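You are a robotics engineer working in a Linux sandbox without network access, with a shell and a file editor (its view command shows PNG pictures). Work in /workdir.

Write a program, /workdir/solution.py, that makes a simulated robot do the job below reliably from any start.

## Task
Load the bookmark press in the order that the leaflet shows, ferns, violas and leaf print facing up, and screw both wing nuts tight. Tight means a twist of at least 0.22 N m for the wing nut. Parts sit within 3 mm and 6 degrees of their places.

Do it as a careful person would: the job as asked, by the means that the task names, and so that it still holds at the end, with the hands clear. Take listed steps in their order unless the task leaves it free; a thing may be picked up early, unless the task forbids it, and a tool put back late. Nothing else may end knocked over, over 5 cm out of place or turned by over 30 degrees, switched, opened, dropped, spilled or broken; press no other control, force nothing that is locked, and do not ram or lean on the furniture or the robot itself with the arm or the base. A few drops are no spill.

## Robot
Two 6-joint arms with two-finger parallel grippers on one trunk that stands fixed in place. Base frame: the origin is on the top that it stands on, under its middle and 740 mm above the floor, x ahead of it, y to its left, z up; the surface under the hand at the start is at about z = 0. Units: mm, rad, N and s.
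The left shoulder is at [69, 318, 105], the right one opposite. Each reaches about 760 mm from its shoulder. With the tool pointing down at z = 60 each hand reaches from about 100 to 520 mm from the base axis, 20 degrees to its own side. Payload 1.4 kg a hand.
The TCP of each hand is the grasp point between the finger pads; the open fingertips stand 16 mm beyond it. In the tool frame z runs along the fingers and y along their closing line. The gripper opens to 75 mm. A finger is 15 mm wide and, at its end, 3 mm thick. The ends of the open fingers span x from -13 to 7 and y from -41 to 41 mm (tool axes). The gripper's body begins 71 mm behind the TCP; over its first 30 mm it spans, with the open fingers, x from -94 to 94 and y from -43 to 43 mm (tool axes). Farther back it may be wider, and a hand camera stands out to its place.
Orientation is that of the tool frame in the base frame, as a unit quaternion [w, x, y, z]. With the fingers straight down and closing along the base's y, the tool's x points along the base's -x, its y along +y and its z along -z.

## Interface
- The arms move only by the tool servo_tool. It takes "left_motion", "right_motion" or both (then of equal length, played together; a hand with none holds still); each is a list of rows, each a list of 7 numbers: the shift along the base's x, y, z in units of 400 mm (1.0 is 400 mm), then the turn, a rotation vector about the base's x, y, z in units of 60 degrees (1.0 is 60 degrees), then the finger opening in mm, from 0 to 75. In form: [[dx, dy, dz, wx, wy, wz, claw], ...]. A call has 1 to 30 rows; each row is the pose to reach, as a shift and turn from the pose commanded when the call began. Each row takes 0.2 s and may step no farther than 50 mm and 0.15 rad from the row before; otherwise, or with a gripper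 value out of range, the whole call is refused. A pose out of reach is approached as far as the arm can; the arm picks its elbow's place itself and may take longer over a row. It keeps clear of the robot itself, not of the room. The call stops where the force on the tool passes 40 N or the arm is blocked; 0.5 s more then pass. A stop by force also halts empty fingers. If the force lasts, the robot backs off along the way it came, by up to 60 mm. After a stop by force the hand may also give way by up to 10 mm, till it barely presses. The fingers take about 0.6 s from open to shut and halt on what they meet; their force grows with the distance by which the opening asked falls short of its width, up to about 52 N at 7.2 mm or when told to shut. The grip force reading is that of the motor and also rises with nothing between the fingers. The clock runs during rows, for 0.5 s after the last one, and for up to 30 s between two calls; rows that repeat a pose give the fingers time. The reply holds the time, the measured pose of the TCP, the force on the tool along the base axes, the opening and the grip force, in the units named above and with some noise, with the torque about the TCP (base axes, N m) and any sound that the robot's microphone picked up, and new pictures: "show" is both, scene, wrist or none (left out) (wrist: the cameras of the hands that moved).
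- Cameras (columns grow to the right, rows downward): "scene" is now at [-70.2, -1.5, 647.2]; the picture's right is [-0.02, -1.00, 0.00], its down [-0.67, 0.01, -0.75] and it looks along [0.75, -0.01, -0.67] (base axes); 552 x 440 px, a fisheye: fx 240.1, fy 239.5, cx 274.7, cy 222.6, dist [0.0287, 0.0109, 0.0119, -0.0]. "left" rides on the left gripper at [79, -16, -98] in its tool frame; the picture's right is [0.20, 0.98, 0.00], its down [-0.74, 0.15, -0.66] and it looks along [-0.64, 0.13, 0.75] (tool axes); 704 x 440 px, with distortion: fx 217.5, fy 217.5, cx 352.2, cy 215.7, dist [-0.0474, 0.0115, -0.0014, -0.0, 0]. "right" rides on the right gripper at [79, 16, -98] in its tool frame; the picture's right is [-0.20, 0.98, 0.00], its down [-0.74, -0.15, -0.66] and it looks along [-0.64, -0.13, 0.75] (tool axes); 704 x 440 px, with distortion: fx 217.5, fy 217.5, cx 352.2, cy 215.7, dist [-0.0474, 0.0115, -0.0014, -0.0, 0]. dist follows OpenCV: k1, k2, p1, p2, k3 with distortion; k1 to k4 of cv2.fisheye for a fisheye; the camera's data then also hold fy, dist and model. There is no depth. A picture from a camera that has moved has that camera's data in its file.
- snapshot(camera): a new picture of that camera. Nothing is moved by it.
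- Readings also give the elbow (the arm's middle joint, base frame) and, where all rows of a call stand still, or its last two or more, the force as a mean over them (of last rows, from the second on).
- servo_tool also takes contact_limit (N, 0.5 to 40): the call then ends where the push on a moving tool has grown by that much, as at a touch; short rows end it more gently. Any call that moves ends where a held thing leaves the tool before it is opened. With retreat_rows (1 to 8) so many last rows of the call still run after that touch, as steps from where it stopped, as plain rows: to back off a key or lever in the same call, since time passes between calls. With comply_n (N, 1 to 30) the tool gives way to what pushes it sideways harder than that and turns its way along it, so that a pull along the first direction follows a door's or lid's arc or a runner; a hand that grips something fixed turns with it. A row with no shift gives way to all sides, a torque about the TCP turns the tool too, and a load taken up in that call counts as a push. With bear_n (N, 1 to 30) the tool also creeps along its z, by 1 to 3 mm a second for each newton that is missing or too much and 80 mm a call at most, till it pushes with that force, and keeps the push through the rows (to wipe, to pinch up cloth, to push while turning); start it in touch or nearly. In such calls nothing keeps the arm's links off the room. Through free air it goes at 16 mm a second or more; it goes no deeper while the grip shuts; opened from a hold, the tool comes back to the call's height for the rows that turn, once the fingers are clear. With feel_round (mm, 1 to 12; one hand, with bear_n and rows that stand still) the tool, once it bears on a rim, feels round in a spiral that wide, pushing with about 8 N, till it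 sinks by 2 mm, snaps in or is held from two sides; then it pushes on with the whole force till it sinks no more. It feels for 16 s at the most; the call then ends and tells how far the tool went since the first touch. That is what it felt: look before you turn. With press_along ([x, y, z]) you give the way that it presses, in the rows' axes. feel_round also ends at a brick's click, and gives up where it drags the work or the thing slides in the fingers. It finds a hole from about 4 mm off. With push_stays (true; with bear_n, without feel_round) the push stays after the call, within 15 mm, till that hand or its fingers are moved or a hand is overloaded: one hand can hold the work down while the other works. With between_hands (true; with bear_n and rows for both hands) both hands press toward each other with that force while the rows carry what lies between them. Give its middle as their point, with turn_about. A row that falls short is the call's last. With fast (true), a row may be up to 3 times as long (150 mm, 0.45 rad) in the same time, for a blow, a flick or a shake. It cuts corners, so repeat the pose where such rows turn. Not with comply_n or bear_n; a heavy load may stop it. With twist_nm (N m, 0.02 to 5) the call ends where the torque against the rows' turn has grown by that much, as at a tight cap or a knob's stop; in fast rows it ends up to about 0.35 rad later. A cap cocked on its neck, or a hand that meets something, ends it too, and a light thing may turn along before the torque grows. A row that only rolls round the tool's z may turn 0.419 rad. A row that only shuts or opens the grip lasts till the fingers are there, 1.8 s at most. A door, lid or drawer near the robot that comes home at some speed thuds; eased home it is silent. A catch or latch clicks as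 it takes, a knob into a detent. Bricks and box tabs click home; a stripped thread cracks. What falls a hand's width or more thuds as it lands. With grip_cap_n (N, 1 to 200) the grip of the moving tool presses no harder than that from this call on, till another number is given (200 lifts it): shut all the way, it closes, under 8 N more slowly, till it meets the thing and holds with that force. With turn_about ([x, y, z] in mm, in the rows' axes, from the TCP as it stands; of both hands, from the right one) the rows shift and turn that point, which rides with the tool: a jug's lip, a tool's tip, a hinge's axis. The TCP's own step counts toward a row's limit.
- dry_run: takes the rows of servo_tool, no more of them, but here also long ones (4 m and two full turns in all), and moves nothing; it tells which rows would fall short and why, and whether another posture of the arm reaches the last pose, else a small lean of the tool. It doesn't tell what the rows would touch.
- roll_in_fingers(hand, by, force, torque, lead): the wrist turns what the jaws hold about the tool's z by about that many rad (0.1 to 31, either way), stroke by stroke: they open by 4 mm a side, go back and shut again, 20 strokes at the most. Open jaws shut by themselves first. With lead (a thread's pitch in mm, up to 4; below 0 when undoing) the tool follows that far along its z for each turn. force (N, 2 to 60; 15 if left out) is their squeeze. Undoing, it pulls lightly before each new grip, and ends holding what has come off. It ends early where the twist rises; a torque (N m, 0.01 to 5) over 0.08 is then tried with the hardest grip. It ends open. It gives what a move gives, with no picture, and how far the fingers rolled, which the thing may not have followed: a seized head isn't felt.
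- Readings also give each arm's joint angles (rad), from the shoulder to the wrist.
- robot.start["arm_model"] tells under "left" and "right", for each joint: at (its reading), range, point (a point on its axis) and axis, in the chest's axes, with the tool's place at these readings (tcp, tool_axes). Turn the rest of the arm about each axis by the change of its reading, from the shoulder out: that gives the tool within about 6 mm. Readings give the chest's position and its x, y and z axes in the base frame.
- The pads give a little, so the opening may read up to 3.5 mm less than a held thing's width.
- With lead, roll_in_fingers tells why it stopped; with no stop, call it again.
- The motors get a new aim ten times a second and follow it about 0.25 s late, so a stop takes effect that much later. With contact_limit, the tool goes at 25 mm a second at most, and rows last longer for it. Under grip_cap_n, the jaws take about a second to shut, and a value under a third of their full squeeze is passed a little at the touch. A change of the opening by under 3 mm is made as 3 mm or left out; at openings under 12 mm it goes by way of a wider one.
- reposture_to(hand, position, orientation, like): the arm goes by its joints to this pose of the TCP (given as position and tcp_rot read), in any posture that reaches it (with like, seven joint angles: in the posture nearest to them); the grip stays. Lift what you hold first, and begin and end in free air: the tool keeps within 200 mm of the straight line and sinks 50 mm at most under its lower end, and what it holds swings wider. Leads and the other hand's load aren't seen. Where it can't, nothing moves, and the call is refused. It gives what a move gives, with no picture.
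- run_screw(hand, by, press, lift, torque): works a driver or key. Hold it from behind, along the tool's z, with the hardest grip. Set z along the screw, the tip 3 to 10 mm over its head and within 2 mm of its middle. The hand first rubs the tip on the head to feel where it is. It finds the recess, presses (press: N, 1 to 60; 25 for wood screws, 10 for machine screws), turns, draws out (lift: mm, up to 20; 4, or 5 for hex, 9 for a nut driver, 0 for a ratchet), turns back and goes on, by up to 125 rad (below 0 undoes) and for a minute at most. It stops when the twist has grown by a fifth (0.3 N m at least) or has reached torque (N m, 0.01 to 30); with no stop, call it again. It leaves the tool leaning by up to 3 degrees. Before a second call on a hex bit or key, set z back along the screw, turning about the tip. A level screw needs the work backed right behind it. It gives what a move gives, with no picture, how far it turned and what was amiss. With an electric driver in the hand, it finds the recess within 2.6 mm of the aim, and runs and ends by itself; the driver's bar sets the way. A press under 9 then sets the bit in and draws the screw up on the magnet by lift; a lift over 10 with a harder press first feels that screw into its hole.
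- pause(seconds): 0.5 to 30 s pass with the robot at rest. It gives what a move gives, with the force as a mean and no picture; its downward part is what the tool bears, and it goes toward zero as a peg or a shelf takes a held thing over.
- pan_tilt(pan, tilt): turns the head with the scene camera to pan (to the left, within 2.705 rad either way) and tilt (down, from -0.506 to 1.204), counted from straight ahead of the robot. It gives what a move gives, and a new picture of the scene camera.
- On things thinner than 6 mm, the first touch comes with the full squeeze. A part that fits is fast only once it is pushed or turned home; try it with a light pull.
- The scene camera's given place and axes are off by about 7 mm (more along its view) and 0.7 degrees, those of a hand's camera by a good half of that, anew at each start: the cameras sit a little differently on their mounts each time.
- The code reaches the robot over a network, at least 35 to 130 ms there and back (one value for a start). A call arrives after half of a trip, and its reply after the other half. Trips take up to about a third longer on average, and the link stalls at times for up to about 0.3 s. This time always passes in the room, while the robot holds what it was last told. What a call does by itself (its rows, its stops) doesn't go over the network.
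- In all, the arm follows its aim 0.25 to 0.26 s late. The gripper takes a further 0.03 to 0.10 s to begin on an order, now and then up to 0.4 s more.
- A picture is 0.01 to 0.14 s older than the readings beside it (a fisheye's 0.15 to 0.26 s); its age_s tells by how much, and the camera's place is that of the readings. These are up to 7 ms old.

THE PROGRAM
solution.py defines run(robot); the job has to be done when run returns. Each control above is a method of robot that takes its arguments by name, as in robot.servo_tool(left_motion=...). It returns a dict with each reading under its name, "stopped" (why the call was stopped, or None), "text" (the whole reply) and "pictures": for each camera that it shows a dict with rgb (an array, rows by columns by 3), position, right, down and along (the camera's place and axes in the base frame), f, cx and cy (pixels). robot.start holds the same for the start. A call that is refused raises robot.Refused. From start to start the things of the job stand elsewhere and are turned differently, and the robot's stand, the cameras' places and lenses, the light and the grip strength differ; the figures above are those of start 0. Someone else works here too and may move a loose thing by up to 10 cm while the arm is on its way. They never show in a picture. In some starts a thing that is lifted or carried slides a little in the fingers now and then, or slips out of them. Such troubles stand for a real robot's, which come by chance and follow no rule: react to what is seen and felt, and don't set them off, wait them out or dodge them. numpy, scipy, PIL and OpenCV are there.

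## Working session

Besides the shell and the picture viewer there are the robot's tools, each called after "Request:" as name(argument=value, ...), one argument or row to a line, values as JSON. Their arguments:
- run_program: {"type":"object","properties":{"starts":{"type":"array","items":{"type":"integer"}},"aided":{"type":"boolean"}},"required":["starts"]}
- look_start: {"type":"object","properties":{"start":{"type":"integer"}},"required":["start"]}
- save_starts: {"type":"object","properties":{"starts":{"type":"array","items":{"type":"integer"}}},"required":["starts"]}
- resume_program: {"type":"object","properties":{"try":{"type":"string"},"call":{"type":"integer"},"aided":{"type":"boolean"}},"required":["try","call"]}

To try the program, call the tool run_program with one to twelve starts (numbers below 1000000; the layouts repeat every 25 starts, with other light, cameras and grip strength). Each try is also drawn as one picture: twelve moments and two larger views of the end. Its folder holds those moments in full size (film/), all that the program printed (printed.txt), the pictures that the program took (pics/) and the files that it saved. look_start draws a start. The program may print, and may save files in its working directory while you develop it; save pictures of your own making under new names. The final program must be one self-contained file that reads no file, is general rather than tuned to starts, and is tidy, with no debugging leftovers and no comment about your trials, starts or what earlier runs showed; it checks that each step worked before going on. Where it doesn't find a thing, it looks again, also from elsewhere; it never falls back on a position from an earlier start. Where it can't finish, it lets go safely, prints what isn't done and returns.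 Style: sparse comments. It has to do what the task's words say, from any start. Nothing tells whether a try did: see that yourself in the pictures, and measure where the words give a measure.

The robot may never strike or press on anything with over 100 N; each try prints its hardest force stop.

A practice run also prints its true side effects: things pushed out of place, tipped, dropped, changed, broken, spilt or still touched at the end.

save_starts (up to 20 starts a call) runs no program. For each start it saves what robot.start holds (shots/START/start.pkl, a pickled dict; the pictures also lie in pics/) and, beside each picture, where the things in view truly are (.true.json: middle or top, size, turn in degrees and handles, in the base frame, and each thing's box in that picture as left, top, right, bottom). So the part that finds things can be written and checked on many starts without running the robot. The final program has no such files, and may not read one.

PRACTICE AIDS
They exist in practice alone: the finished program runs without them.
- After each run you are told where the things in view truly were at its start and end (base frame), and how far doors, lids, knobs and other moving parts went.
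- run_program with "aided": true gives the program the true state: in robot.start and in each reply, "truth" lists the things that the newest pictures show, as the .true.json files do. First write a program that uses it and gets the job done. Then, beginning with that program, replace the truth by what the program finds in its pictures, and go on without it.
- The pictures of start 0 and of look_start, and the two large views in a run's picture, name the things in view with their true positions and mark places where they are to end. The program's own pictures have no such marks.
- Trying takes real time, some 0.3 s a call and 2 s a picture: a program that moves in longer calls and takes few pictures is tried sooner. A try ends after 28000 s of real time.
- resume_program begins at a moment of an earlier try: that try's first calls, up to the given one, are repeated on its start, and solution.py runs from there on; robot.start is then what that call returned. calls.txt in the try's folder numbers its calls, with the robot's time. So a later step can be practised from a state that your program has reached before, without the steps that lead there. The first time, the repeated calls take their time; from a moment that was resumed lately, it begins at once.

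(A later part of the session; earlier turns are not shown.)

```bash
cd /workdir && cat src/e_hand.py src/g_room.py
```

```text
# ---------------------------------------------------------------- hands

def gripper_balls(gap):
    """Balls (x, y, z, radius) that cover the gripper and its camera."""
    balls = [(x, y, -87, 16) for x in (-78, -44, -8) for y in (-34, 0, 34)]
    balls += [(x, y, -72, 12) for x in (-56, -5) for y in (-50, 50)]
    balls += [(-44, 0, z, 38) for z in (-115, -150)] + [(86, y, -106, 22) for y in (-18, 18)] + [(40, 0, -118, 18)]
    for z, back, thick in ((TIP - 1, -6, 2), (10, -9, 3), (4, -14, 4), (-4, -20, 5.5), (-13, -27, 7.3),
                           (-25, -36, 12), (-40, -48, 19), (-60, -66, 24)):
        r = thick / 2
        for x, side in itertools.product(np.linspace(6.7 - r, back + r, 3), (1, -1)):
            balls.append((x, side * (gap / 2 + r), z, r))
    return np.array(balls, float)


class Hand:
    def __init__(self, robot, name):
        start, model = robot.start, robot.start['arm_model'][name]
        self.robot, self.name = robot, name
        self.foot = np.r_[model['point'][0][:2], 0] + start['chest position']
        self.mirrored = model['axis'][0][2] < 0
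        self.errors, self.berth = np.zeros(len(ERROR_SPREAD)), 0.
        self.q, self.slack, self.held, self.grasp, self.calibrated = None, 0., None, None, False
        self.read(start)
        self.aim, self.opening, self.home = self.q.copy(), 75., self.tool()[:3, 3]
        self.mount = inv(forward(self.q, self.foot)[0]) @ View(start['pictures'][name]).camera

    def read(self, reply):
        q = np.array(reply[self.name + '_joint angles'])[[0, 1, 3, 4, 5, 6]]
        if self.mirrored:
            q = q * [-1, 1, 1, 1, -1, -1] + [0, 0, 0, 0, np.pi, 0]
        q = inverse(pose(reply[self.name + '_position'], forward(q, self.foot)[0][:3, :3]), self.foot)
        if self.q is not None:
            self.slack = np.clip(self.slack - (q[0] - self.q[0]) / PLAY, -1, 1)
        self.q, self.reply = q, reply
        self.gap = reply[self.name + '_finger_gap']
        self.force = np.array(reply.get(self.name + '_mean force', reply[self.name + '_ft_force']))
        self.torque = np.array(reply[self.name + '_wrist_torque'])

    def tool(self):
        return true_tool(self.q, self.slack, self.foot, self.errors)

    def aimed(self):
        return true_tool(self.aim, 0, self.foot, self.errors)

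    def joints(self, T):
        return joints_for(T, self.foot, self.errors)

    def reaches(self, T, room=.03):
        return joint_room(self.joints(T)) > room

    def balls(self, q, gap, loaded=False):
        """Centres and radii of balls that cover what the hand holds, the gripper and, last, the arm's links."""
        local = gripper_balls(gap)
        if loaded and self.held:
            load = self.held.balls()
            local = np.vstack([np.c_[apply(self.grasp, load[:, :3]), load[:, 3]], local])
        links = forward(q, self.foot)[1]
        limbs = [links[..., i, :] + t * (links[..., i + 1, :] - links[..., i, :])
                 for i in (0, 1) for t in (.25, .5, .75, 1)] + [links[..., 3, :]]
        centres = apply(true_tool(q, 0, self.foot, self.errors), local[:, :3])
        return np.concatenate([centres, np.stack(limbs, -2)], -2), np.r_[local[:, 3], [42.] * 8, 55.]

    def run(self, path, opening=None, rest=1, may_stop=False, **options):
        """Plays joint targets as rows; returns whether they all ran."""
        self.opening = self.opening if opening is None else float(np.clip(opening, 0, 75))
        path = list(path) + [path[-1]] * rest
        while path:
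            begin, poses = forward(self.aim, self.foot)[0], forward(np.array(path[:30]), self.foot)[0]
            turns = log6(pose(axes=poses[:, :3, :3] @ begin[:3, :3].T))[:, 3:]
            count = max(1, int(np.argmax(np.r_[norm(turns) > 3, True])))
            rows = np.c_[(poses[:, :3, 3] - begin[:3, 3]) / 400, turns / (60 * DEG), [self.opening] * len(poses)]
            try:
                reply = self.robot.servo_tool(**{self.name + '_motion': rows[:count].tolist()}, **options)
            except self.robot.Refused as refusal:
                raise Trouble(f'a move was refused: {refusal}')
            self.read(reply)
            if reply['stopped'] or 'out of reach' in reply['text']:
                self.aim = self.q.copy()
                self.berth += 7 * ('would meet' in reply['text'])
                if may_stop:
                    return False
                raise Trouble(f"the {self.name} arm was stopped: {reply['stopped'] or 'out of reach'}")
            self.aim, path = path[count - 1], path[count:]
        return True

    def paced(self, path, step, swing=.13):
        """Resamples a dense joint path into rows that slow down toward the end."""
        poses = forward(path, self.foot)[0]
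        moves = log6(inv(poses[:-1]) @ poses[1:])
        done = np.r_[0, np.cumsum(np.maximum(norm(moves[:, :3]) / step, norm(moves[:, 3:]) / swing) + 1e-9)]
        count = int(done[-1] * 1.05) + 2
        shares = np.minimum(np.arange(count, 0, -1) / 2.5, 1)
        marks = np.cumsum(shares) / shares.sum() * done[-1]
        return np.stack([np.interp(marks, done, column) for column in path.T], 1)

    def straight(self, *targets):
        stops = [self.aimed(), *targets]
        lines = [between(a, b, np.linspace(0, 1, 12)) for a, b in zip(stops, stops[1:])]
        return self.joints(np.concatenate(lines))

    def glide(self, *targets, step=20., **options):
        path = self.straight(*targets)
        if joint_room(path).min() < min(-.005, joint_room(self.aim) - .005):
            raise Trouble('a pose is out of reach')
        return self.run(self.paced(path, step), **options)

    def creep(self, target, heights, points=((0, 25, TIP), (0, -25, TIP)), tolerance=.6, early=0):
        """Sinks through these heights over the target, steering these points of the tool onto it.

        The joints stick, and their error stays steady only while they keep moving one way.
        """
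        points, steer, wanted = np.array(points, float), np.zeros(4), apply(target, points)
        middle = wanted.mean(0)
        arms = np.cross(Z, wanted - middle)
        self.glide(shift(z=heights[0] + 5) @ target, shift(z=heights[0]) @ target, step=8., rest=0)
        for done, height in enumerate(heights):
            off = wanted + height * Z - apply(self.tool(), points)
            miss = norm(off[:, :2]).max()
            if done == len(heights) - 1 or (done >= early > 0 and miss < tolerance):
                return miss
            step = np.r_[off.mean(0), (arms * off).sum() / ((arms ** 2).sum() + 1)]
            step[[0, 1, 3]] *= miss > tolerance / 2
            steer = np.clip(steer + step * (.7 if done < 2 else .45), (-5, -5, -3.5, -.03), (5, 5, 6, .03))
            aim = pose(middle + steer[:3] + heights[done + 1] * Z) @ turn(Z, steer[3]) @ pose(-middle) @ target
            self.run([self.joints(aim)], rest=0)

    def nudge(self, move, step=4., **options):
        """A short straight move from the present aim, which keeps what steering has gained."""
        return self.glide(pose(move) @ self.aimed(), step=step, **options)

    def raised(self, T, height):
        """The pose above T, leaning outward and drawn in as far as the arm needs."""
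        out = unit((T[:3, 3] - self.foot) * [1, 1, 0])
        choices = np.array([pose(T[:3, 3] + height * Z - 1.2 * lean * out, rot(np.cross(out, Z) * lean * DEG) @ T[:3, :3])
                            for lean in (0, 2, 4, 7, 10, 14)])
        return choices[np.argmax(self.reaches(choices))]

    def pressing(self, T, force):
        """Joint targets at which the soft joints hold the tool at T while it pushes straight down with this force."""
        q = self.joints(T)
        heights = forward(q[..., None, :] + 1e-4 * np.vstack([np.zeros(6), np.eye(6)]), self.foot)[0][..., 2, 3]
        return q - force * (heights[..., 1:] - heights[..., :1]) / 1e-4 / STIFFNESS

    def grip(self, opening, **options):
        return self.run([self.aim], opening, **options)

    def look(self):
        view = View(self.robot.snapshot(camera=self.name)['pictures'][self.name], self.tool() @ self.mount)
        view.hand, view.q, view.slack, view.gap = self, self.q, self.slack, self.gap
        self.place_view(view)
        self.mask_view(view)
        self.last_view = view
        return view

    def place_view(self, view):
        view.tool = true_tool(view.q, view.slack, self.foot, self.errors)
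        view.camera = view.tool @ self.mount @ exp6(self.errors[20:])

    def mask_view(self, view):
        view.open[3:-3, 3:-3] = 1
        for hull in gripper_hulls(view.gap):
            view.hide(view.tool, hull)

    def camera_slopes(self, views):
        """How each view's camera moves with the arm's errors."""
        q, slack = np.array([view.q for view in views]), np.array([view.slack for view in views])
        cameras = [true_tool(q, slack, self.foot, errors) @ self.mount @ exp6(errors[20:])
                   for errors in self.errors + np.vstack([0 * ERROR_SPREAD, np.diag(ERROR_SPREAD) / 100])]
        return np.moveaxis(log6(inv(cameras[0]) @ np.array(cameras[1:])), 0, -1) / (ERROR_SPREAD / 100)

    def find_fingers(self, views):
        """Measures where the camera sits relative to the fingers."""
        spread, found = [4, 4, 4, .15 * DEG, .15 * DEG, .15 * DEG], []
        for view in views:
            view.open[3:-3, 3:-3] = 1
            fit = locate(view, finger_edges(view.gap), view.tool, spread)
            found.append((fit.score, inv(fit.pose) @ view.camera))
        good = [T[:3, 3] for score, T in found if score > .8 * max(f[0] for f in found)]
        self.mount = pose(np.median(good, 0), self.mount[:3, :3])
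        for view in views:
            self.place_view(view)
            self.mask_view(view)


# ---------------------------------------------------------------- keeping clear of things

LIMBS, CRUISE, BORDER = 9, 32., 140.
COMPASS = ring(0 * Z, 1, 24)[:, :3]
TRUNK = (((-90, -35, 0), (35, 35, 800)), ((-60, -60, 0), (60, 60, 60)))
PARKED = ((190, 150, 0), (240, 200, .35), (300, 140, .1))


class Room(Survey):
    def __init__(self, hands):
        super().__init__(hands)
        self.random = np.random.default_rng(0)
        known = np.vstack([(hand.foot + 60 * X, hand.home + 40 * X, hand.foot - 80 * X) for hand in hands])
        self.extent = (known @ COMPASS.T).max(0) + 72

    def all(self, *kinds):
        return [thing for thing in self.things if thing.present and (thing.kind in kinds or not kinds)]

    def other(self, hand):
        return self.hands[1 - self.hands.index(hand)]

    def admit(self, thing):
        """Widens the work area, outside which tall things may stand anywhere, to take in one of the job's things."""
        self.extent = np.maximum(self.extent, (apply(thing.pose, thing.corners()) @ COMPASS.T).max(0) + BORDER)
        return thing

    def inside(self, points):
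        return (self.extent - points @ COMPASS.T).min(-1)

    def clearance(self, hand, q, gap, skip=(), loaded=False, floor=0.):
        """Least distance of arm, gripper and load from the table, the things on it and the robot's fixed parts."""
        if not np.size(q):
            return np.zeros(np.shape(q)[:-1])
        centres, radii = hand.balls(np.reshape(q, (-1, 6)), gap, loaded)
        room = np.minimum(centres[..., 2] - floor, self.inside(centres) + 15)
        for box in TRUNK:
            room = np.minimum(room, box_distance(centres, *box) - hand.berth)
        own = box_distance(centres - hand.foot, (0, 0, -105), (0, 0, 10)) - 70
        own = np.minimum(own, norm(centres[:, :, None] - centres[:, None, -LIMBS:3 - LIMBS]).min(-1) - 40)
        room[:, :-LIMBS] = np.minimum(room, own - hand.berth)[:, :-LIMBS]
        room -= radii
        for thing in self.all():
            if thing not in skip:
                near = centres[..., 2] - radii < apply(thing.pose, thing.corners())[:, 2].max() + 25
                sizes = np.broadcast_to(radii, near.shape)[near]
                room[near] = np.minimum(room[near], thing.distance(centres[near]) - sizes)
        return room.min(1).reshape(np.shape(q)[:-1])

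    def apart(self, hand, q, other_q):
        """Least distance between the two arms."""
        other = self.other(hand)
        centres, radii = hand.balls(np.reshape(q, (-1, 6)), 75, True)
        others, sizes = other.balls(other_q, 75, True)
        others, sizes = np.vstack([others, other.foot, other.foot * [1, 1, .3]]), np.r_[sizes, 65, 65]
        gaps = cdist(centres.reshape(-1, 3), others) - sizes
        return (gaps.min(1).reshape(centres.shape[:2]) - radii).min(1).reshape(np.shape(q)[:-1])

    def free(self, hand, q):
        gap = hand.gap if hand.held else max(hand.gap, hand.opening)
        room = np.minimum(self.clearance(hand, q, gap, loaded=True, floor=CRUISE),
                          self.apart(hand, q, self.other(hand).q) - 22 - hand.berth)
        return room if hand.calibrated else room - 15

    def route(self, hand, goal, margin=16.):
        """Joint-space stops of a short way to the goal that keeps clear of everything."""
        begin = hand.aim
        tight = np.minimum(self.free(hand, np.array([begin, goal])) - 2, margin)
        ends = forward(np.array([begin, goal]), hand.foot)[0]

        def lengths(nodes):
            points = apply(forward(nodes, hand.foot)[0], [(0, 0, 0), (100, 0, -100)])
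            return cdist(*[points.reshape(len(nodes), -1)] * 2) + 60 * cdist(nodes, nodes) + 60

        def passable(a, b):
            path = np.linspace(a, b, int(lengths(np.array([a, b]))[0, 1] / 22) + 3)
            away = norm(forward(path, hand.foot)[0][:, None, :3, 3] - ends[:, :3, 3])
            return (self.free(hand, path) > np.minimum(margin, (tight + away / 4).min(1))).all()

        nodes, checked = np.array([begin, goal]), {}
        for spread in (0, 25, 50, 90):
            if spread:
                stops = self.waypoints(hand, begin, goal, spread)
                nodes = np.vstack([nodes, stops[self.free(hand, stops) > margin + 3][:30]])
            costs = lengths(nodes)
            for _ in range(150):
                for (i, j), good in checked.items():
                    costs[i, j] *= good
                previous, stops = dijkstra(costs, indices=0, return_predecessors=True)[1], [1]
                while previous[stops[0]] >= 0:
                    stops.insert(0, previous[stops[0]])
                if stops[0]:
                    break
                for leg in zip(stops, stops[1:]):
                    if leg not in checked:
                        checked[leg] = passable(*nodes[list(leg)])
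                    if not checked[leg]:
                        break
                else:
                    return nodes[stops[1:]]
        raise Trouble(f'the {hand.name} arm has no clear way')

    def waypoints(self, hand, begin, goal, spread, count=200):
        shares = self.random.uniform(-.25, 1.25, (count, 1)).clip(0, 1)
        q = begin + shares * (goal - begin)
        places = forward(q, hand.foot)[0][:, :3, 3] + self.random.normal(size=(count, 3)) * [spread, spread, 0]
        places[:, 2] += self.random.uniform(0, 60 + spread, count)
        q[:, 3] -= (q[:, 1:4].sum(1) - np.pi + .2) * self.random.random(count) ** 2
        q[:, 3:] += self.random.normal(size=(count, 3)) * [.002, .002, .005] * spread
        q = inverse(pose(places, forward(q, hand.foot)[0][:, :3, :3]), hand.foot)
        return q[joint_room(q) > .03]

    def drive(self, hand, goal, margin=16.):
        for stop in self.route(hand, goal, margin):
            hand.run(hand.paced(np.linspace(hand.aim, stop, 30), 22 if hand.held else 32))

    def parking(self, hand):
        heading, (out, up, tilt) = np.arange(-90, 91, 15)[:, None] * DEG, np.transpose(PARKED)
        spots = hand.joints(level(*hand.foot[:2], 0, heading) @ shift(out, 0, up) @ downward(0, -tilt)).reshape(-1, 6)
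        spots = spots[joint_room(spots) > .03]
        return spots[self.free(hand, spots) > 14]

    def make_way(self, hand, stops):
        """Parks the other arm clear of the hand's way through these joint-space stops."""
        other, stops = self.other(hand), [hand.aim, *stops]
        path = np.concatenate([np.linspace(a, b, 8) for a, b in zip(stops, stops[1:])])
        if self.apart(hand, path, other.q).min() < 58 + hand.berth:
            spots = self.parking(other)
            merits = [min(self.apart(hand, path, spot).min(), 120) - 15 * norm(spot - other.q) for spot in spots]
            if merits:
                self.drive(other, spots[np.argmax(merits)])

    def travel(self, hand, target, then=()):
        stops = hand.joints(np.array([target, *then]))
        if joint_room(stops[0]) < 0:
            raise Trouble('a pose is out of reach')
        self.make_way(hand, stops)
        self.drive(hand, stops[0])
```

```bash
cd /workdir && cat src/j_carry.py
```

```text
# ---------------------------------------------------------------- carrying

Grip = namedtuple('Grip', 'opening force width')
GRIPS = dict.fromkeys(('fern', 'viola', 'spacer'), Grip(63, 10, 49.6))
GRIPS.update(top=Grip(63, 25, 49.6), base=Grip(63, 35, 49.6), washer=Grip(36, 12, 22.8), nut=Grip(54, 18, 38.6))

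# Poses to put a thing in, their costs, the heights above them that it passes, the angle by which
# a tool pose is unfit for them, and the hands that may do it.
Goals = namedtuple('Goals', 'poses costs heights unfit hands')
Plan = namedtuple('Plan', 'cost hand thing tool goal')


def wing_grip(tilt=0., end=0., depth=6.5):
    return shift(z=WING_WIDEST) @ turn(X, tilt) @ turn(Z, end + np.pi / 2) @ DOWN @ shift(z=depth - TIP)


def grips(kind):
    """Tool poses in a thing's frame at which it can be gripped, and how awkward each is."""
    if kind == 'nut':
        end, tilt, roll, less = grid((0, np.pi), np.arange(-175, 181, 5) * DEG, (0, -.2, .2), (0, 1.2))
        depth = np.where(abs(tilt) < .1, 6.5, 4.5) - less
        return turn(Z, roll) @ wing_grip(tilt, end, depth), 15 * abs(roll) + less
    if kind == 'washer':
        yaw, pitch, depth = grid(np.arange(24) * 15 * DEG, np.arange(-32, 33, 8) * DEG, (5, 3, 1.6, .8))
        tips, costs = turn(Z, yaw) @ shift(z=-depth) @ downward(0, pitch), abs(pitch) / (8 * DEG) + 5 - depth
    elif kind == 'base':
        end, offset, pitch = grid((0, np.pi), (0, 12), np.arange(-16, 17, 4) * DEG)
        tips, costs = turn(Z, end) @ shift(-offset, 0, 7) @ downward(0, pitch), abs(pitch) / (6 * DEG) + offset / 12
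    else:
        end, offset, pitch, lean, less = grid((0, np.pi), (-20, 0, 14, 28, 48, 72), np.arange(-24, 25, 6) * DEG,
                                              np.arange(-12, 13, 3) * DEG, (0, 2, 3.7))
        thin = THICKNESS[kind] < 5
        depth = np.where(lean, 5.3, 6.5 if thin else 8) + 25 * abs(np.sin(lean)) - less
        tips = turn(Z, end) @ shift(-offset, 0, -depth) @ downward(0, pitch, lean)
        costs = abs(pitch) / (12 * DEG) + abs(lean) / (3 * DEG) + abs(offset - 20) / (30 if thin else 15) + 1.5 * less
    return tips @ shift(z=-TIP), costs


def tilt_of(tools):
    return np.arccos(np.clip(-tools[..., 2, 2], -1, 1))


def tilt_beyond(limit):
    return lambda tools: tilt_of(tools) - limit * DEG


def strain(hand, tools, heights, least=.03):
    """How hard it is for the arm to hold these poses at these heights above them; infinite if it cannot."""
    q = np.array([hand.joints(shift(z=height) @ tools) for height in heights])
    room, folded = joint_room(q).min(0), np.maximum(q[0, ..., 2] - 2.2, 0)
    costs = 12 * np.maximum(.2 - room, 0) + 8 * folded + norm(tools[..., :2, 3] - hand.foot[:2]) / 200 + tilt_of(tools)
    return np.where(room > least, costs, np.inf)


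def settled(thing, T):
    """The thing as it comes to rest when it is let go in this pose on the table."""
    if thing.kind != 'nut':
        return thing.at(T, standing(3, 3 if thing.print else .1))
    nut = Finder.settled_nut(level(*T[:2, 3], 0, yaw_of(T)) if T[2, 2] > .8 else T)
    return nut.at(nut.pose, covariance(nut.spread) * 2.5)


class Carrier(Finder):
    def roomy(self, hand, tools, heights, opening, skip):
        q = hand.joints(np.array([shift(z=height) @ tools for height in heights]))
        return self.clearance(hand, q, opening, skip, floor=-2.2).min(0) > 2.5

    def placings(self, hand, thing, tools, costs, goals, slack=0.):
        """Plans that put a thing held by one of these grips at one of the goals, the cheapest first."""
        ends = goals.poses[:, None] @ tools
        goal, tool = np.nonzero(goals.unfit(ends) < slack)
        if not len(goal):
            return
        ends = ends[goal, tool]
        totals = costs[tool] + goals.costs[goal] + strain(hand, ends, goals.heights, .005 if slack else .03)
        order, used = np.argsort(totals)[:min(600, np.isfinite(totals).sum())], set()
        skip = [*self.all('base')] if goals.poses[0, 2, 3] > 40 else []
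        for begin in range(0, len(order), 60):
            batch = order[begin:begin + 60]
            clear = self.roomy(hand, shift(z=10 * slack) @ ends[batch], goals.heights, GRIPS[thing.kind].opening,
                               skip + [thing] + self.all(thing.kind) * (not thing.present and thing.kind == 'base'))
            for k in batch[clear]:
                if goal[k] not in used:
                    used.add(goal[k])
                    yield Plan(totals[k], hand, thing, tools[tool[k]], goals.poses[goal[k]])

    def plans(self, thing, goals, count=1):
        """The cheapest ways to take the thing and put it at one of the goals."""
        found, (tools, costs) = [], grips(thing.kind)
        upright = tilt_of(thing.pose @ tools) < 50 * DEG
        tools, costs = tools[upright], costs[upright]
        for hand in goals.hands:
            totals = costs + strain(hand, thing.pose @ tools, (0, 14)) + .5 * (not hand.calibrated)
            usable = np.argsort(totals)[:min(900, np.isfinite(totals).sum())]
            usable = usable[self.roomy(hand, thing.pose @ tools[usable], (0, 14), GRIPS[thing.kind].opening, [thing])]
            usable = usable[::len(usable) * len(goals.poses) // 60000 + 1]
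            found += itertools.islice(self.placings(hand, thing, tools[usable], totals[usable], goals), count)
        return sorted(found, key=lambda plan: plan.cost)

    def elbow_room(self, thing, poses):
        """Distance of the thing in these poses from all other things, the robot's feet and the area's border."""
        balls = thing.balls()
        points = apply(poses, balls[:, :3])
        room = [other.distance(points * [1, 1, .2]) for other in self.all() if other is not thing]
        room += [norm(points[..., :2] - foot[:2]) - 75 for foot in (0 * Z, *(hand.foot for hand in self.hands))]
        return (np.min(room + [self.inside(points) - BORDER + 30], 0) - balls[:, 3]).min(-1)

    def table_goals(self, thing, upright=False):
        """Random free places on the table; a nut rights itself if it is let go leaning a little."""
        x, y, yaw, lean = self.random.uniform((100, -600, -np.pi, -25 * DEG), (560, 600, np.pi, 25 * DEG), (6000, 4)).T
        poses, costs = level(x, y, 0, yaw), 0 * x
        if upright:
            poses, costs = shift(z=HUB_RADIUS * abs(np.sin(lean)) + .3) @ poses @ turn(X, lean), abs(lean) / (8 * DEG)
        elif thing.kind == 'nut':
            poses = shift(z=HUB_RADIUS + .3) @ poses @ turn(X, np.sign(lean) * np.pi / 2) @ shift(z=-HUB_HEIGHT / 2)
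        else:
            poses = shift(z=.3 - thing.corners()[:, 2].min()) @ poses
        room = self.elbow_room(thing, poses)
        costs = costs + np.maximum(40 - room, 0) / 10 + norm(poses[:, :3, 3] - self.all('base')[0].middle()) / 300
        good = np.flatnonzero(room > 14)[:700]
        return Goals(poses[good], costs[good], (0, 14), tilt_beyond(48), self.hands)

    def detour(self, thing, goals, stages=2):
        """A plan that sets the thing down where it can be taken on to the goals, after so many stages at most."""
        thing.present, was = False, thing.present
        try:
            for upright in (True, False) if thing.kind == 'nut' and stages > 1 else (thing.kind == 'nut',):
                for plan in self.plans(thing, self.table_goals(thing, upright), 10):
                    moved = settled(thing, plan.goal)
                    if self.plans(moved, goals) if upright or thing.kind != 'nut' else self.detour(moved, goals, 1):
                        return plan
        finally:
            thing.present = was

    def pick_up(self, plan):
        """Takes the thing, unless a last look shows that it lies too far from where it was planned."""
        hand, thing, grip = plan.hand, plan.thing, GRIPS[plan.thing.kind]
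        self.calibrate(hand)
        hand.opening, planned = grip.opening + 6, thing.pose @ plan.tool
        self.travel(hand, hand.raised(planned, 45), [planned])
        view = self.look(hand)
        thing = self.confirm(view, thing)
        target = thing.pose @ plan.tool
        if view is not hand.last_view:
            self.travel(hand, hand.raised(planned, 45), [planned])
        if norm(log6(inv(planned) @ target) * [1, 1, 1, 30, 30, 30]) > 6:
            return False
        hand.opening = grip.opening
        hand.creep(target, (14, 9, 5, 2, 0))
        hand.grip(0, grip_cap_n=grip.force)
        if abs(hand.gap - grip.width) > 3.5:
            self.renew(thing, thing.pose, np.sqrt(np.diag(covariance(thing.spread))) + standing(3, 3))
            raise Trouble(f'the fingers missed the {thing.kind}')
        hand.held, hand.grasp, thing.present = thing, inv(hand.tool()) @ thing.pose, False
        hand.glide(shift(z=14) @ target, hand.raised(target, 45), step=12.)
        self.inspect(hand)
        return True

    def inspect(self, hand):
        view = self.look(hand)
        if abs(hand.gap - GRIPS[hand.held.kind].width) > 4:
            raise Trouble(f'the {hand.held.kind} has slipped')
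        return view

    def goal_for(self, hand, goals):
        """The best goal for the thing as it now lies in the fingers."""
        for plan in self.placings(hand, hand.held, inv(hand.grasp)[None], np.zeros(1), goals, 8 * DEG):
            return plan.goal
        raise Trouble(f'the {hand.held.kind} lies awkwardly in the fingers')

    def let_go(self, hand):
        hand.grip(GRIPS[hand.held.kind].opening + 2)
        hand.held = None
        hand.glide(shift(z=20) @ hand.aimed(), hand.raised(hand.aimed(), 45))

    def set_down(self, hand, goal):
        thing = hand.held
        self.travel(hand, hand.raised(goal @ inv(hand.grasp), 45), [goal @ inv(hand.grasp)])
        self.inspect(hand)
        hand.creep(goal @ inv(hand.grasp), (12, 6, 2.5, 0))
        thing = self.add(settled(thing, goal))
        self.let_go(hand)
        return self.confirm(self.look(hand), thing)

    def lay_aside(self, hand, near=None):
        """Sets the held thing down on the table, if it can be at the given pose or near it."""
        uprights = (True, False) if near is None else (near[2, 2] > .8,)
        for upright in uprights if hand.held.kind == 'nut' else (False,):
            goals = self.table_goals(hand.held, upright)
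            if near is not None:
                poses = np.concatenate([near[None], goals.poses])
                goals = goals._replace(poses=poses, costs=np.r_[-2, goals.costs] + norm(poses - near)[:, :3].sum(1) / 50)
            for plan in self.placings(hand, hand.held, inv(hand.grasp)[None], np.zeros(1), goals, 2 * DEG):
                return self.set_down(hand, plan.goal)
        raise Trouble(f'there is no place for the {hand.held.kind}')

    def drags(self, thing):
        """Hand, first tool pose and stroke of ways to draw the thing nearer with shut fingers, the best first."""
        level_frame = level(*thing.middle()[:2], 0, yaw_of(thing.pose))
        heading, yaw, lean, back, length = grid(np.arange(4) * 90 * DEG, np.arange(12) * 30 * DEG,
                                                np.arange(0, 43, 6) * DEG, (6, 10, 15), (45, 75))
        ways = (level_frame @ turn(Z, heading))[:, :3, 0]
        corners = apply(thing.pose, thing.corners())
        behind = (ways @ (thing.middle() - corners).T).max(1) + back
        tips = (thing.middle() - behind[:, None] * ways) * [1, 1, 0] + max(thing.middle()[2] - 5, 2) * Z
        strokes = (length + back)[:, None] * ways
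        points = apply(thing.pose, thing.balls()[:, :3]) + .7 * strokes[:, None]
        blocked = np.min([other.distance(points).min(1) for other in self.all() if other is not thing], 0) < 1
        found = []
        for hand in self.hands:
            out = unit((thing.middle() - hand.foot) * [1, 1, 0])
            tools = pose(tips, rot(np.outer(lean, np.cross(out, Z)))) @ downward(yaw) @ shift(z=-TIP)
            costs = (strain(hand, tools, (0, 14)) + strain(hand, pose(strokes) @ tools, (0,)) + strokes @ out / 8
                     + 2 * lean + back / 5 + np.where(blocked | (strokes @ out > -20), np.inf, 0))
            best = np.argsort(costs)[:min(300, np.isfinite(costs).sum())]
            best = best[self.roomy(hand, tools[best], (0, 8), 2, ())]
            for share in (.5, 1):
                best = best[self.roomy(hand, pose(share * strokes[best]) @ tools[best], (0,), 2, [thing])]
            found += [(costs[k], hand, inv(thing.pose) @ tools[k], strokes[k], length[k]) for k in best[:1]]
        return sorted(found, key=lambda drag: drag[0])

    def drag(self, thing):
        for _, hand, tool, stroke, length in self.drags(thing):
            self.calibrate(hand)
            hand.opening, planned = 40., thing.pose @ tool
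            self.travel(hand, hand.raised(planned, 45), [planned])
            view = self.look(hand)
            thing = self.confirm(view, thing)
            if view is hand.last_view and norm((thing.pose @ tool - planned)[:3, 3]) < 6:
                hand.grip(0, grip_cap_n=10)
                hand.creep(thing.pose @ tool, (14, 9, 5, 2, 0), [(0, 0, TIP)])
                spread = np.maximum(np.sqrt(np.diag(covariance(thing.spread))), standing(8, 8))
                thing = self.renew(thing, pose(length * unit(stroke)) @ thing.pose, spread)
                hand.nudge(stroke, 6.)
                hand.glide(pose(8 * Z - 4 * unit(stroke)) @ hand.aimed(), hand.raised(hand.aimed(), 45))
                hand.grip(60)
            return True
        return False

    def fetch(self, kind, goals):
        """Takes a thing in a hand that can put it at one of the goals, by way of the table if need be."""
        for _ in range(9):
            self.gather(kind)
            things = self.all(kind)
            direct = sorted((plan for thing in things for plan in self.plans(thing, goals())), key=lambda p: p.cost)
            if direct:
                if self.pick_up(direct[0]):
                    return direct[0].hand
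                continue
            detours = sorted(filter(None, (self.detour(thing, goals()) for thing in things)), key=lambda p: p.cost)
            if detours:
                if self.pick_up(detours[0]):
                    self.lay_aside(detours[0].hand, detours[0].goal)
            elif not any(self.drag(thing) for thing in things):
                break
        raise Trouble(f'the {kind} cannot be taken')
```

```bash
cd /workdir && cat src/k_press.py
```

```text
# ---------------------------------------------------------------- loading the press

LAYERS = ('fern', 'spacer', 'viola', 'spacer', 'top')
APPROACH = (7, 5.3, 3.8, 2.7, 2, 1.6, 1.3, 1, .8, .6)
SWEEP = 200 * DEG
STRADDLE = 58.
IDLE, BEARING, TIGHT = .06, .07, .28


def holes_of(kind):
    """The middles of a thing's holes on its underside."""
    if kind in THICKNESS:
        return np.array([(-STUD_X, 0, -THICKNESS[kind]), (STUD_X, 0, -THICKNESS[kind])])
    return np.array([(0, 0, -WASHER_THICK if kind == 'washer' else 0.)])


def turned_beyond(wanted, limit, tools):
    return norm(log6(inv(wanted) @ tools)[..., 3:]) - limit * DEG


class Press(Carrier):
    def __init__(self, robot):
        super().__init__(robot)
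        self.nuts, self.origin, self.idle_twists = {}, None, {hand: [IDLE] * 5 for hand in self.hands}

    @property
    def base(self):
        self.gather('base')
        return self.all('base')[0]

    def touched(self, layer=None):
        """Takes it that the press may have shifted a little, and adds a layer to its model."""
        base = self.renew(self.base, self.base.pose, standing(2, 1))
        if layer:
            base.top, base.print = base.top + THICKNESS[layer], layer
        base.model, base.boxes = press_edges(base.top, tuple(self.nuts)), press_boxes(base.top, self.nuts)

    def stud(self, side):
        return self.base.pose @ shift(side * STUD_X)

    def workable(self, hand, tools, force, spare=0.):
        """At which of these poses over the press the hand can bear down with this force, with so much to spare."""
        good = np.isfinite(strain(hand, tools, (0, 20), .01 + spare / 300))
        good &= joint_room(hand.pressing(tools, force)) > spare / 300
        good[good] = self.clearance(hand, hand.joints(tools[good]), STRADDLE, self.all('base', *LAYERS)) > spare
        return good

    def sweep(self, hand, frame, side, spare=0.):
        """Length and clockwise end of the widest range through which the hand can turn a nut on this stud."""
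        yaws = np.arange(72) * 5 * DEG
        good = self.workable(hand, frame @ level(side * STUD_X, 0, 47, yaws) @ wing_grip(), 25, spare)
        runs = [np.argmin(np.r_[np.roll(good, -k), False]) - 1 for k in range(len(yaws))]
        length = max(runs) * 5 * DEG
        return length, yaws[np.argmax(runs)] + max(length - SWEEP, 0) / 2

    def turners(self, frame, side, spare=0.):
        return [hand for hand in self.hands if self.sweep(hand, frame, side, spare)[0] > SWEEP + (spare - 6) * DEG]

    def turner(self, side):
        """The hand that is to turn the nut on this stud, and the yaw at which its strokes end."""
        for spare in (25, 12, 5, 0):
            for hand in self.turners(self.base.pose, side, spare):
                return hand, self.sweep(hand, self.base.pose, side, spare)[1]
        raise Trouble('no hand can turn the nut')

    def move_press(self, poses, costs):
        goals = Goals(poses, costs, (0, 14), tilt_beyond(20), self.hands)
        hand = self.fetch('base', lambda: goals)
        self.set_down(hand, self.goal_for(hand, goals))

    def place_press(self, sides=(1, -1), spare=8.):
        """Moves the press a little if it stands where no hand can turn one of the nuts."""
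        for _ in range(3):
            base = self.base
            if all(self.turners(base.pose, side, spare) for side in sides):
                return
            moves = self.random.normal(size=(3000, 3)) * self.random.uniform(.2, 1, (3000, 1)) * [80, 80, .7]
            poses = level(*(base.pose[:2, 3] + moves[:, :2]).T, .3, yaw_of(base.pose) + moves[:, 2])
            room = self.elbow_room(base, poses)
            costs = norm(moves / [20, 20, .2]) + np.maximum(25 - room, 0) / 8
            good = (k for k in np.argsort(costs)[::2] if room[k] > 8
                    and all(self.turners(poses[k], side, 16) for side in sides))
            good = list(itertools.islice(good, 12))
            if good:
                self.origin = base.pose if self.origin is None else self.origin
                self.move_press(poses[good], costs[good])
        raise Trouble('the press cannot be brought within reach')

    def return_press(self):
        if self.origin is not None:
            moved = log6(inv(self.origin) @ self.base.pose)
            if norm(moved[:2]) > 42 or abs(wrap(moved[5], np.pi)) > 25 * DEG:
                flip = np.pi * (abs(moved[5]) > np.pi / 2)
                poses = self.origin @ level(*grid((0, -15, 15), (0, -15, 15), (.3,), (flip, flip - .15, flip + .15)))
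                good = self.elbow_room(self.base, poses) > 3
                if good.any():
                    self.move_press(poses[good], norm(poses[good, :2, 3] - self.origin[:2, 3]) / 10)

    def over_studs(self, kind, side=0):
        """The poses in which a thing's holes meet the tops of the studs."""
        base, hands, unfit = self.base, self.hands, tilt_beyond(28)
        if kind == 'nut':
            hand, last = self.turner(side)
            hands, yaws = [hand], last + np.array([np.pi, 0])
            unfit = partial(turned_beyond, self.nut_tool(side, 0, yaws[0]), 3)
        else:
            yaws = np.arange(0, 2 * np.pi, np.pi if kind in LAYERS else 15 * DEG)
        poses = base.pose @ level(side * STUD_X, 0, STUD_TOP - holes_of(kind)[0, 2], yaws)
        return Goals(poses, 0 * yaws, (base.top + 4 - STUD_TOP if kind in LAYERS else -6, 14), unfit, hands)

    def view_press(self, hand, over):
        """Looks at the studs past the held thing, from close to where it is to go."""
        base = self.base
        moves = shift(*grid((-30, 0, 30), (-70, -50, -35, 35, 50, 70), (15, 28)))
        tools = base.pose @ moves @ inv(base.pose) @ over
        q = hand.joints(tools)
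        marks = apply(base.pose, [(x, 0, z) for x in (-STUD_X, STUD_X) for z in (base.top + 3, STUD_TOP)]
                      + [(x, y, base.top) for x in (-100, -40, 40, 100) for y in (-25, 25)])
        merit = self.in_sight(hand, tools, marks) @ np.r_[[2] * 4, [1] * 8] - norm(moves[:, :3, 3]) / 30
        merit -= 99 * ((joint_room(q) < .02) | (self.clearance(hand, q, hand.gap, loaded=True) < 8))
        self.travel(hand, tools[np.argmax(merit)], [over])
        view = self.inspect(hand)
        self.confirm(view, base)
        return view is hand.last_view and norm(log6(inv(base.pose) @ self.base.pose) * [1, 1, 1, 80, 80, 80]) < 8

    def thread_on(self, kind, side=0):
        """Fetches a thing and brings its holes a little way down over the studs."""
        goals, holes = partial(self.over_studs, kind, side), holes_of(kind)
        hand = self.fetch(kind, goals)
        for _ in range(5):
            goal = inv(self.base.pose) @ self.goal_for(hand, goals())
            if not self.view_press(hand, self.base.pose @ goal @ inv(hand.grasp)):
                continue
            over = self.base.pose @ goal @ inv(hand.grasp)
            hand.creep(over, APPROACH, apply(hand.grasp, holes), early=3)
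            hand.nudge(((over - hand.tool())[2, 3] - (5 if kind == 'nut' else 6.5)) * Z, 2.)
            self.inspect(hand)
            sunk = STUD_TOP - apply(inv(self.base.pose) @ hand.tool() @ hand.grasp, holes)[:, 2].max()
            if sunk > (1.5 if kind == 'nut' else 3):
                return hand
            hand.nudge(20 * Z)
            self.touched()
        raise Trouble(f'the {kind} does not go onto the studs')

    def drop_on(self, hand, height):
        """Lets the held thing slide down the studs and checks that it lies at this height."""
        held = inv(self.base.pose) @ hand.tool() @ hand.grasp
        turned = yaw_of(held) if hand.held.kind == 'washer' else np.pi * (held[0, 0] < 0)
        place = self.base.pose @ level(STUD_X * round(held[0, 3] / STUD_X), 0, height, turned)
        thing = self.add(hand.held.at(place, spread_of(1, 2, 1.5, .7, .7)))
        self.let_go(hand)
        self.touched()
        thing = self.confirm(self.look(hand), thing)
        off = apply(thing.pose, holes_of(thing.kind))[:, None] - apply(place, holes_of(thing.kind))
        if norm(off).min(1).max() > 3:
            raise Trouble(f'the {thing.kind} does not lie in its place')
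        thing.present = False
        self.loose[thing.kind] -= 1

    def lay(self, kind):
        hand = self.thread_on(kind)
        low = np.vstack([grid((-6, 6), (-25, 25), (TIP,)).T, apply(hand.grasp, holes_of(kind))])
        hand.nudge((self.base.top + 2.5 - apply(inv(self.base.pose) @ hand.tool(), low)[:, 2].min()) * Z, 6.)
        self.drop_on(hand, self.base.top + THICKNESS[kind])
        self.touched(kind)

    def add_washer(self, side):
        self.drop_on(self.thread_on('washer', side), self.base.top + WASHER_THICK)

    def nut_tool(self, side, height, yaw):
        return self.stud(side) @ level(0, 0, height, yaw) @ wing_grip()

    def start_nut(self, side):
        """Sets a nut on the stud and gives it its first half turn."""
        hand = self.thread_on('nut', side)
        nut = inv(self.base.pose) @ hand.tool() @ hand.grasp
        stud, shares = self.stud(side), np.linspace(0, 1, 30)
        turns = stud @ level(0, 0, -1.6 * shares, -np.pi * shares) @ inv(stud)
        hand.held, self.nuts[side] = None, (nut[2, 3] - PITCH / 2, yaw_of(nut))
        self.loose['nut'] -= 1
        hand.run(hand.paced(hand.joints(turns @ hand.aimed()), 20))
        hand.grip(58)

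    def find_nut(self, view, side, turns=(0, -.5, .5)):
        """Measures the height and turn of the nut on this stud; tells whether it is there."""
        (height, yaw), stud = self.nuts[side], self.stud(side)
        spread = spread_of(1 if self.base in view.sightings else 3, 1.5, 1, 1, 12)
        fits = [locate(view, nut_edges, stud @ level(0, 0, height, yaw + turned), spread) for turned in turns]
        merits = [fit.score + evidence([view], 'nut', fit.pose[None], NUT_BODY).mean() for fit in fits]
        nut = inv(stud) @ fits[np.argmax(merits)].pose
        if max(merits) < .8:
            return False
        self.nuts[side] = min(nut[2, 3], height + .2), yaw_of(nut)
        if self.base not in view.sightings:
            self.renew(self.base, self.base.pose @ shift(*nut[:2, 3]), standing(3, 3))
        return True

    def check_nut(self, side):
        """Finds the press anew, and forgets the nut on this stud if it is not there."""
        views = []
        for _ in range(3):
            views.append(self.view_of(apply(self.stud(side), STUD_TOP * Z), 50., unlike=views))
            self.confirm(views[-1], self.base)
            if self.find_nut(views[-1], side, np.arange(6) * 30 * DEG):
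                return
        del self.nuts[side]
        self.loose['nut'] += 1
        self.touched()

    def straddle(self, hand, side, target):
        """Brings the open fingers to this pose about the nut."""
        stud, hand.opening = self.stud(side), STRADDLE
        begin, end = inv(stud) @ hand.aimed(), inv(stud) @ target
        if norm((end - begin)[:3, 3]) > 30:
            self.travel(hand, hand.raised(target, 30), [target])
            hand.glide(shift(z=22) @ target, target, step=10.)
        else:
            rolled = hand.aim[5] - hand.joints(target)[5]
            angle = rolled + wrap(yaw_of(end) - yaw_of(begin) - rolled)
            shares = np.linspace(0, 1, int(abs(angle) / .13) + 3)[1:]
            hand.run(hand.joints(stud @ turn(Z, shares * angle) @ between(begin, turn(Z, -angle) @ end, shares)))

    def twist(self, hand, side):
        """The twist about the stud, beyond what the joints' friction shows while the nut runs freely."""
        readings = self.idle_twists[hand]
        readings.append((hand.torque + np.cross((hand.tool() - self.stud(side))[:3, 3] / 1000, hand.force))[2])
        return readings[-1] - np.median(readings)

    def stroke(self, hand, side, tools, width, force, limit=None):
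        """Grips the nut and turns it along these tool poses, bearing down so that the press stays put.

        With a limit it goes step by step and stops at that twist. Tells whether the nut has resisted.
        """
        begin = hand.tool()
        hand.grip(0, grip_cap_n=200)
        if abs(hand.gap - width) > 4:
            raise Trouble('the fingers missed the wings')
        path, twists = hand.pressing(tools, force), [0.] * 8
        hand.run(np.linspace(hand.aim, path[0], 4)[1:], rest=0)
        if limit:
            for q in path[1:]:
                hand.run([q], rest=0)
                twists.append(self.twist(hand, side))
                resists = max(twists[-1] - .07, min(twists[-2:]), 1.15 * np.mean(twists[-8:])) > limit
                if resists:
                    break
        else:
            resists = not hand.run(path[1:], may_stop=True, twist_nm=.15)
        turned, stud = wrap(yaw_of(inv(begin) @ hand.tool()) - 1) + 1, self.stud(side)
        self.nuts[side] = np.subtract(self.nuts[side], (turned * PITCH / (2 * np.pi), turned))
        eased = stud @ turn(Z, 2 * DEG * resists - turned) @ inv(stud) @ tools[0]
        hand.run([hand.pressing(eased, share * force) for share in (1, .6, .3, 0)], rest=0)
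        hand.grip(STRADDLE)
        return resists

    def run_down(self, hand, side, last):
        """Turns the nut by the tips of its wings till it begins to bear."""
        for _ in range(24):
            for looked in (False, True):
                height, yaw = self.nuts[side]
                yaw = last + .2 + (yaw - last - .2) % np.pi
                self.straddle(hand, side, self.nut_tool(side, height, yaw))
                if not looked:
                    self.watch_nut(hand, side)
            near = height < self.base.top + WASHER_THICK + 2.5
            yaws = np.linspace(yaw, last, int((yaw - last) / .12) + 2)
            tools = self.nut_tool(side, height - (yaw - yaws) * PITCH / (2 * np.pi), yaws)
            if self.stroke(hand, side, tools, GRIPS['nut'].width, 15, BEARING if near else None):
                return
        raise Trouble('the nut does not run down')

    def watch_nut(self, hand, side):
        self.touched()
        view = self.look(hand)
        self.recognise(view, self.base)
        if not self.find_nut(view, side):
            raise Trouble('the nut is not on its stud')

    def tighten(self, hand, side):
        """Twists the nut by the faces of one wing, which cannot slip; the inner wing steadies the press best."""
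        self.watch_nut(hand, side)
        height, yaw = self.nuts[side]
        if height > self.base.top + WASHER_THICK + 2.5:
            return False
        wing, end = grid((0, np.pi), (0, np.pi))[..., None]
        tools = (self.stud(side) @ level(0, 0, self.base.top + WASHER_THICK, yaw + wing - np.arange(18) * 2 * DEG)
                 @ level(11.3, 0, HUB_HEIGHT + 2, end) @ DOWN @ shift(z=-TIP))
        steps = np.cumprod(self.workable(hand, tools, 34), 1).sum(1)
        best = np.argmax(np.minimum(steps, 14) - 3 * side * np.cos(yaw + wing[:, 0] - .3))
        if steps[best] < 4:
            raise Trouble('the wings are out of reach')
        self.straddle(hand, side, tools[best, 0])
        return self.stroke(hand, side, tools[best, :steps[best]], WING_THICK - 1, 34, TIGHT)

    def screw(self, side):
        if side in self.nuts:
            self.check_nut(side)
        self.place_press([side], 3.)
        if side not in self.nuts:
            self.start_nut(side)
        hand, last = self.turner(side)
        for _ in range(6):
            self.run_down(hand, side, last)
            if self.tighten(hand, side) or self.tighten(hand, side):
                hand.glide(shift(z=24) @ hand.aimed(), hand.raised(hand.aimed(), 45))
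                return
        raise Trouble('the nut does not get tight')

    def recover(self):
        """Lifts the hands clear after trouble and sets down what they still hold."""
        for hand in self.hands:
            if hand.held:
                hand.grip(0, may_stop=True)
                if abs(hand.gap - GRIPS[hand.held.kind].width) > 4:
                    self.add(hand.held.at(hand.tool() @ hand.grasp, standing(10, 10))).present = False
                    hand.held = None
            if self.free(hand, hand.aim) < 8:
                if not hand.held:
                    hand.grip(hand.gap + 16, may_stop=True)
                hand.glide(shift(z=14) @ hand.aimed(), hand.raised(hand.aimed(), 50), step=10., may_stop=True)
            if hand.held:
                self.lay_aside(hand)

    def attempt(self, step, tries=5):
        """Runs the step till it has worked; returns what went wrong if it never did."""
        for _ in range(tries):
            try:
                return step()
            except Trouble as trouble:
                last = trouble
            with suppress(Trouble):
                self.recover()
        return last

    def withdraw(self):
        for hand in self.hands:
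            with suppress(Trouble):
                if hand.held:
                    lowest = apply(hand.tool() @ hand.grasp, hand.held.corners())[:, 2].min()
                    hand.nudge(-lowest * Z, contact_limit=6, may_stop=True)
                    self.let_go(hand)
            with suppress(Trouble):
                spots = self.parking(hand)
                if len(spots):
                    self.drive(hand, spots[np.argmin(norm(spots - hand.q))])


def run(robot):
    press = Press(robot)
    steps = [('find the parts', press.take_stock), ('bring the press within reach', press.place_press)]
    steps += [(f'lay on the {kind}', partial(press.lay, kind)) for kind in LAYERS]
    steps += [('put on a washer', partial(press.add_washer, side)) for side in (1, -1)]
    steps += [('screw a wing nut tight', partial(press.screw, side)) for side in (1, -1)]
    steps += [('put the press back', press.return_press)]
    for done, (_, step) in enumerate(steps):
        trouble = press.attempt(step)
        if trouble:
            print(f"Stopped because {trouble}. Not done: {', '.join(name for name, _ in steps[done:])}.")
            break
    else:
        print('The press is loaded and both wing nuts are tight.')
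    press.withdraw()
```

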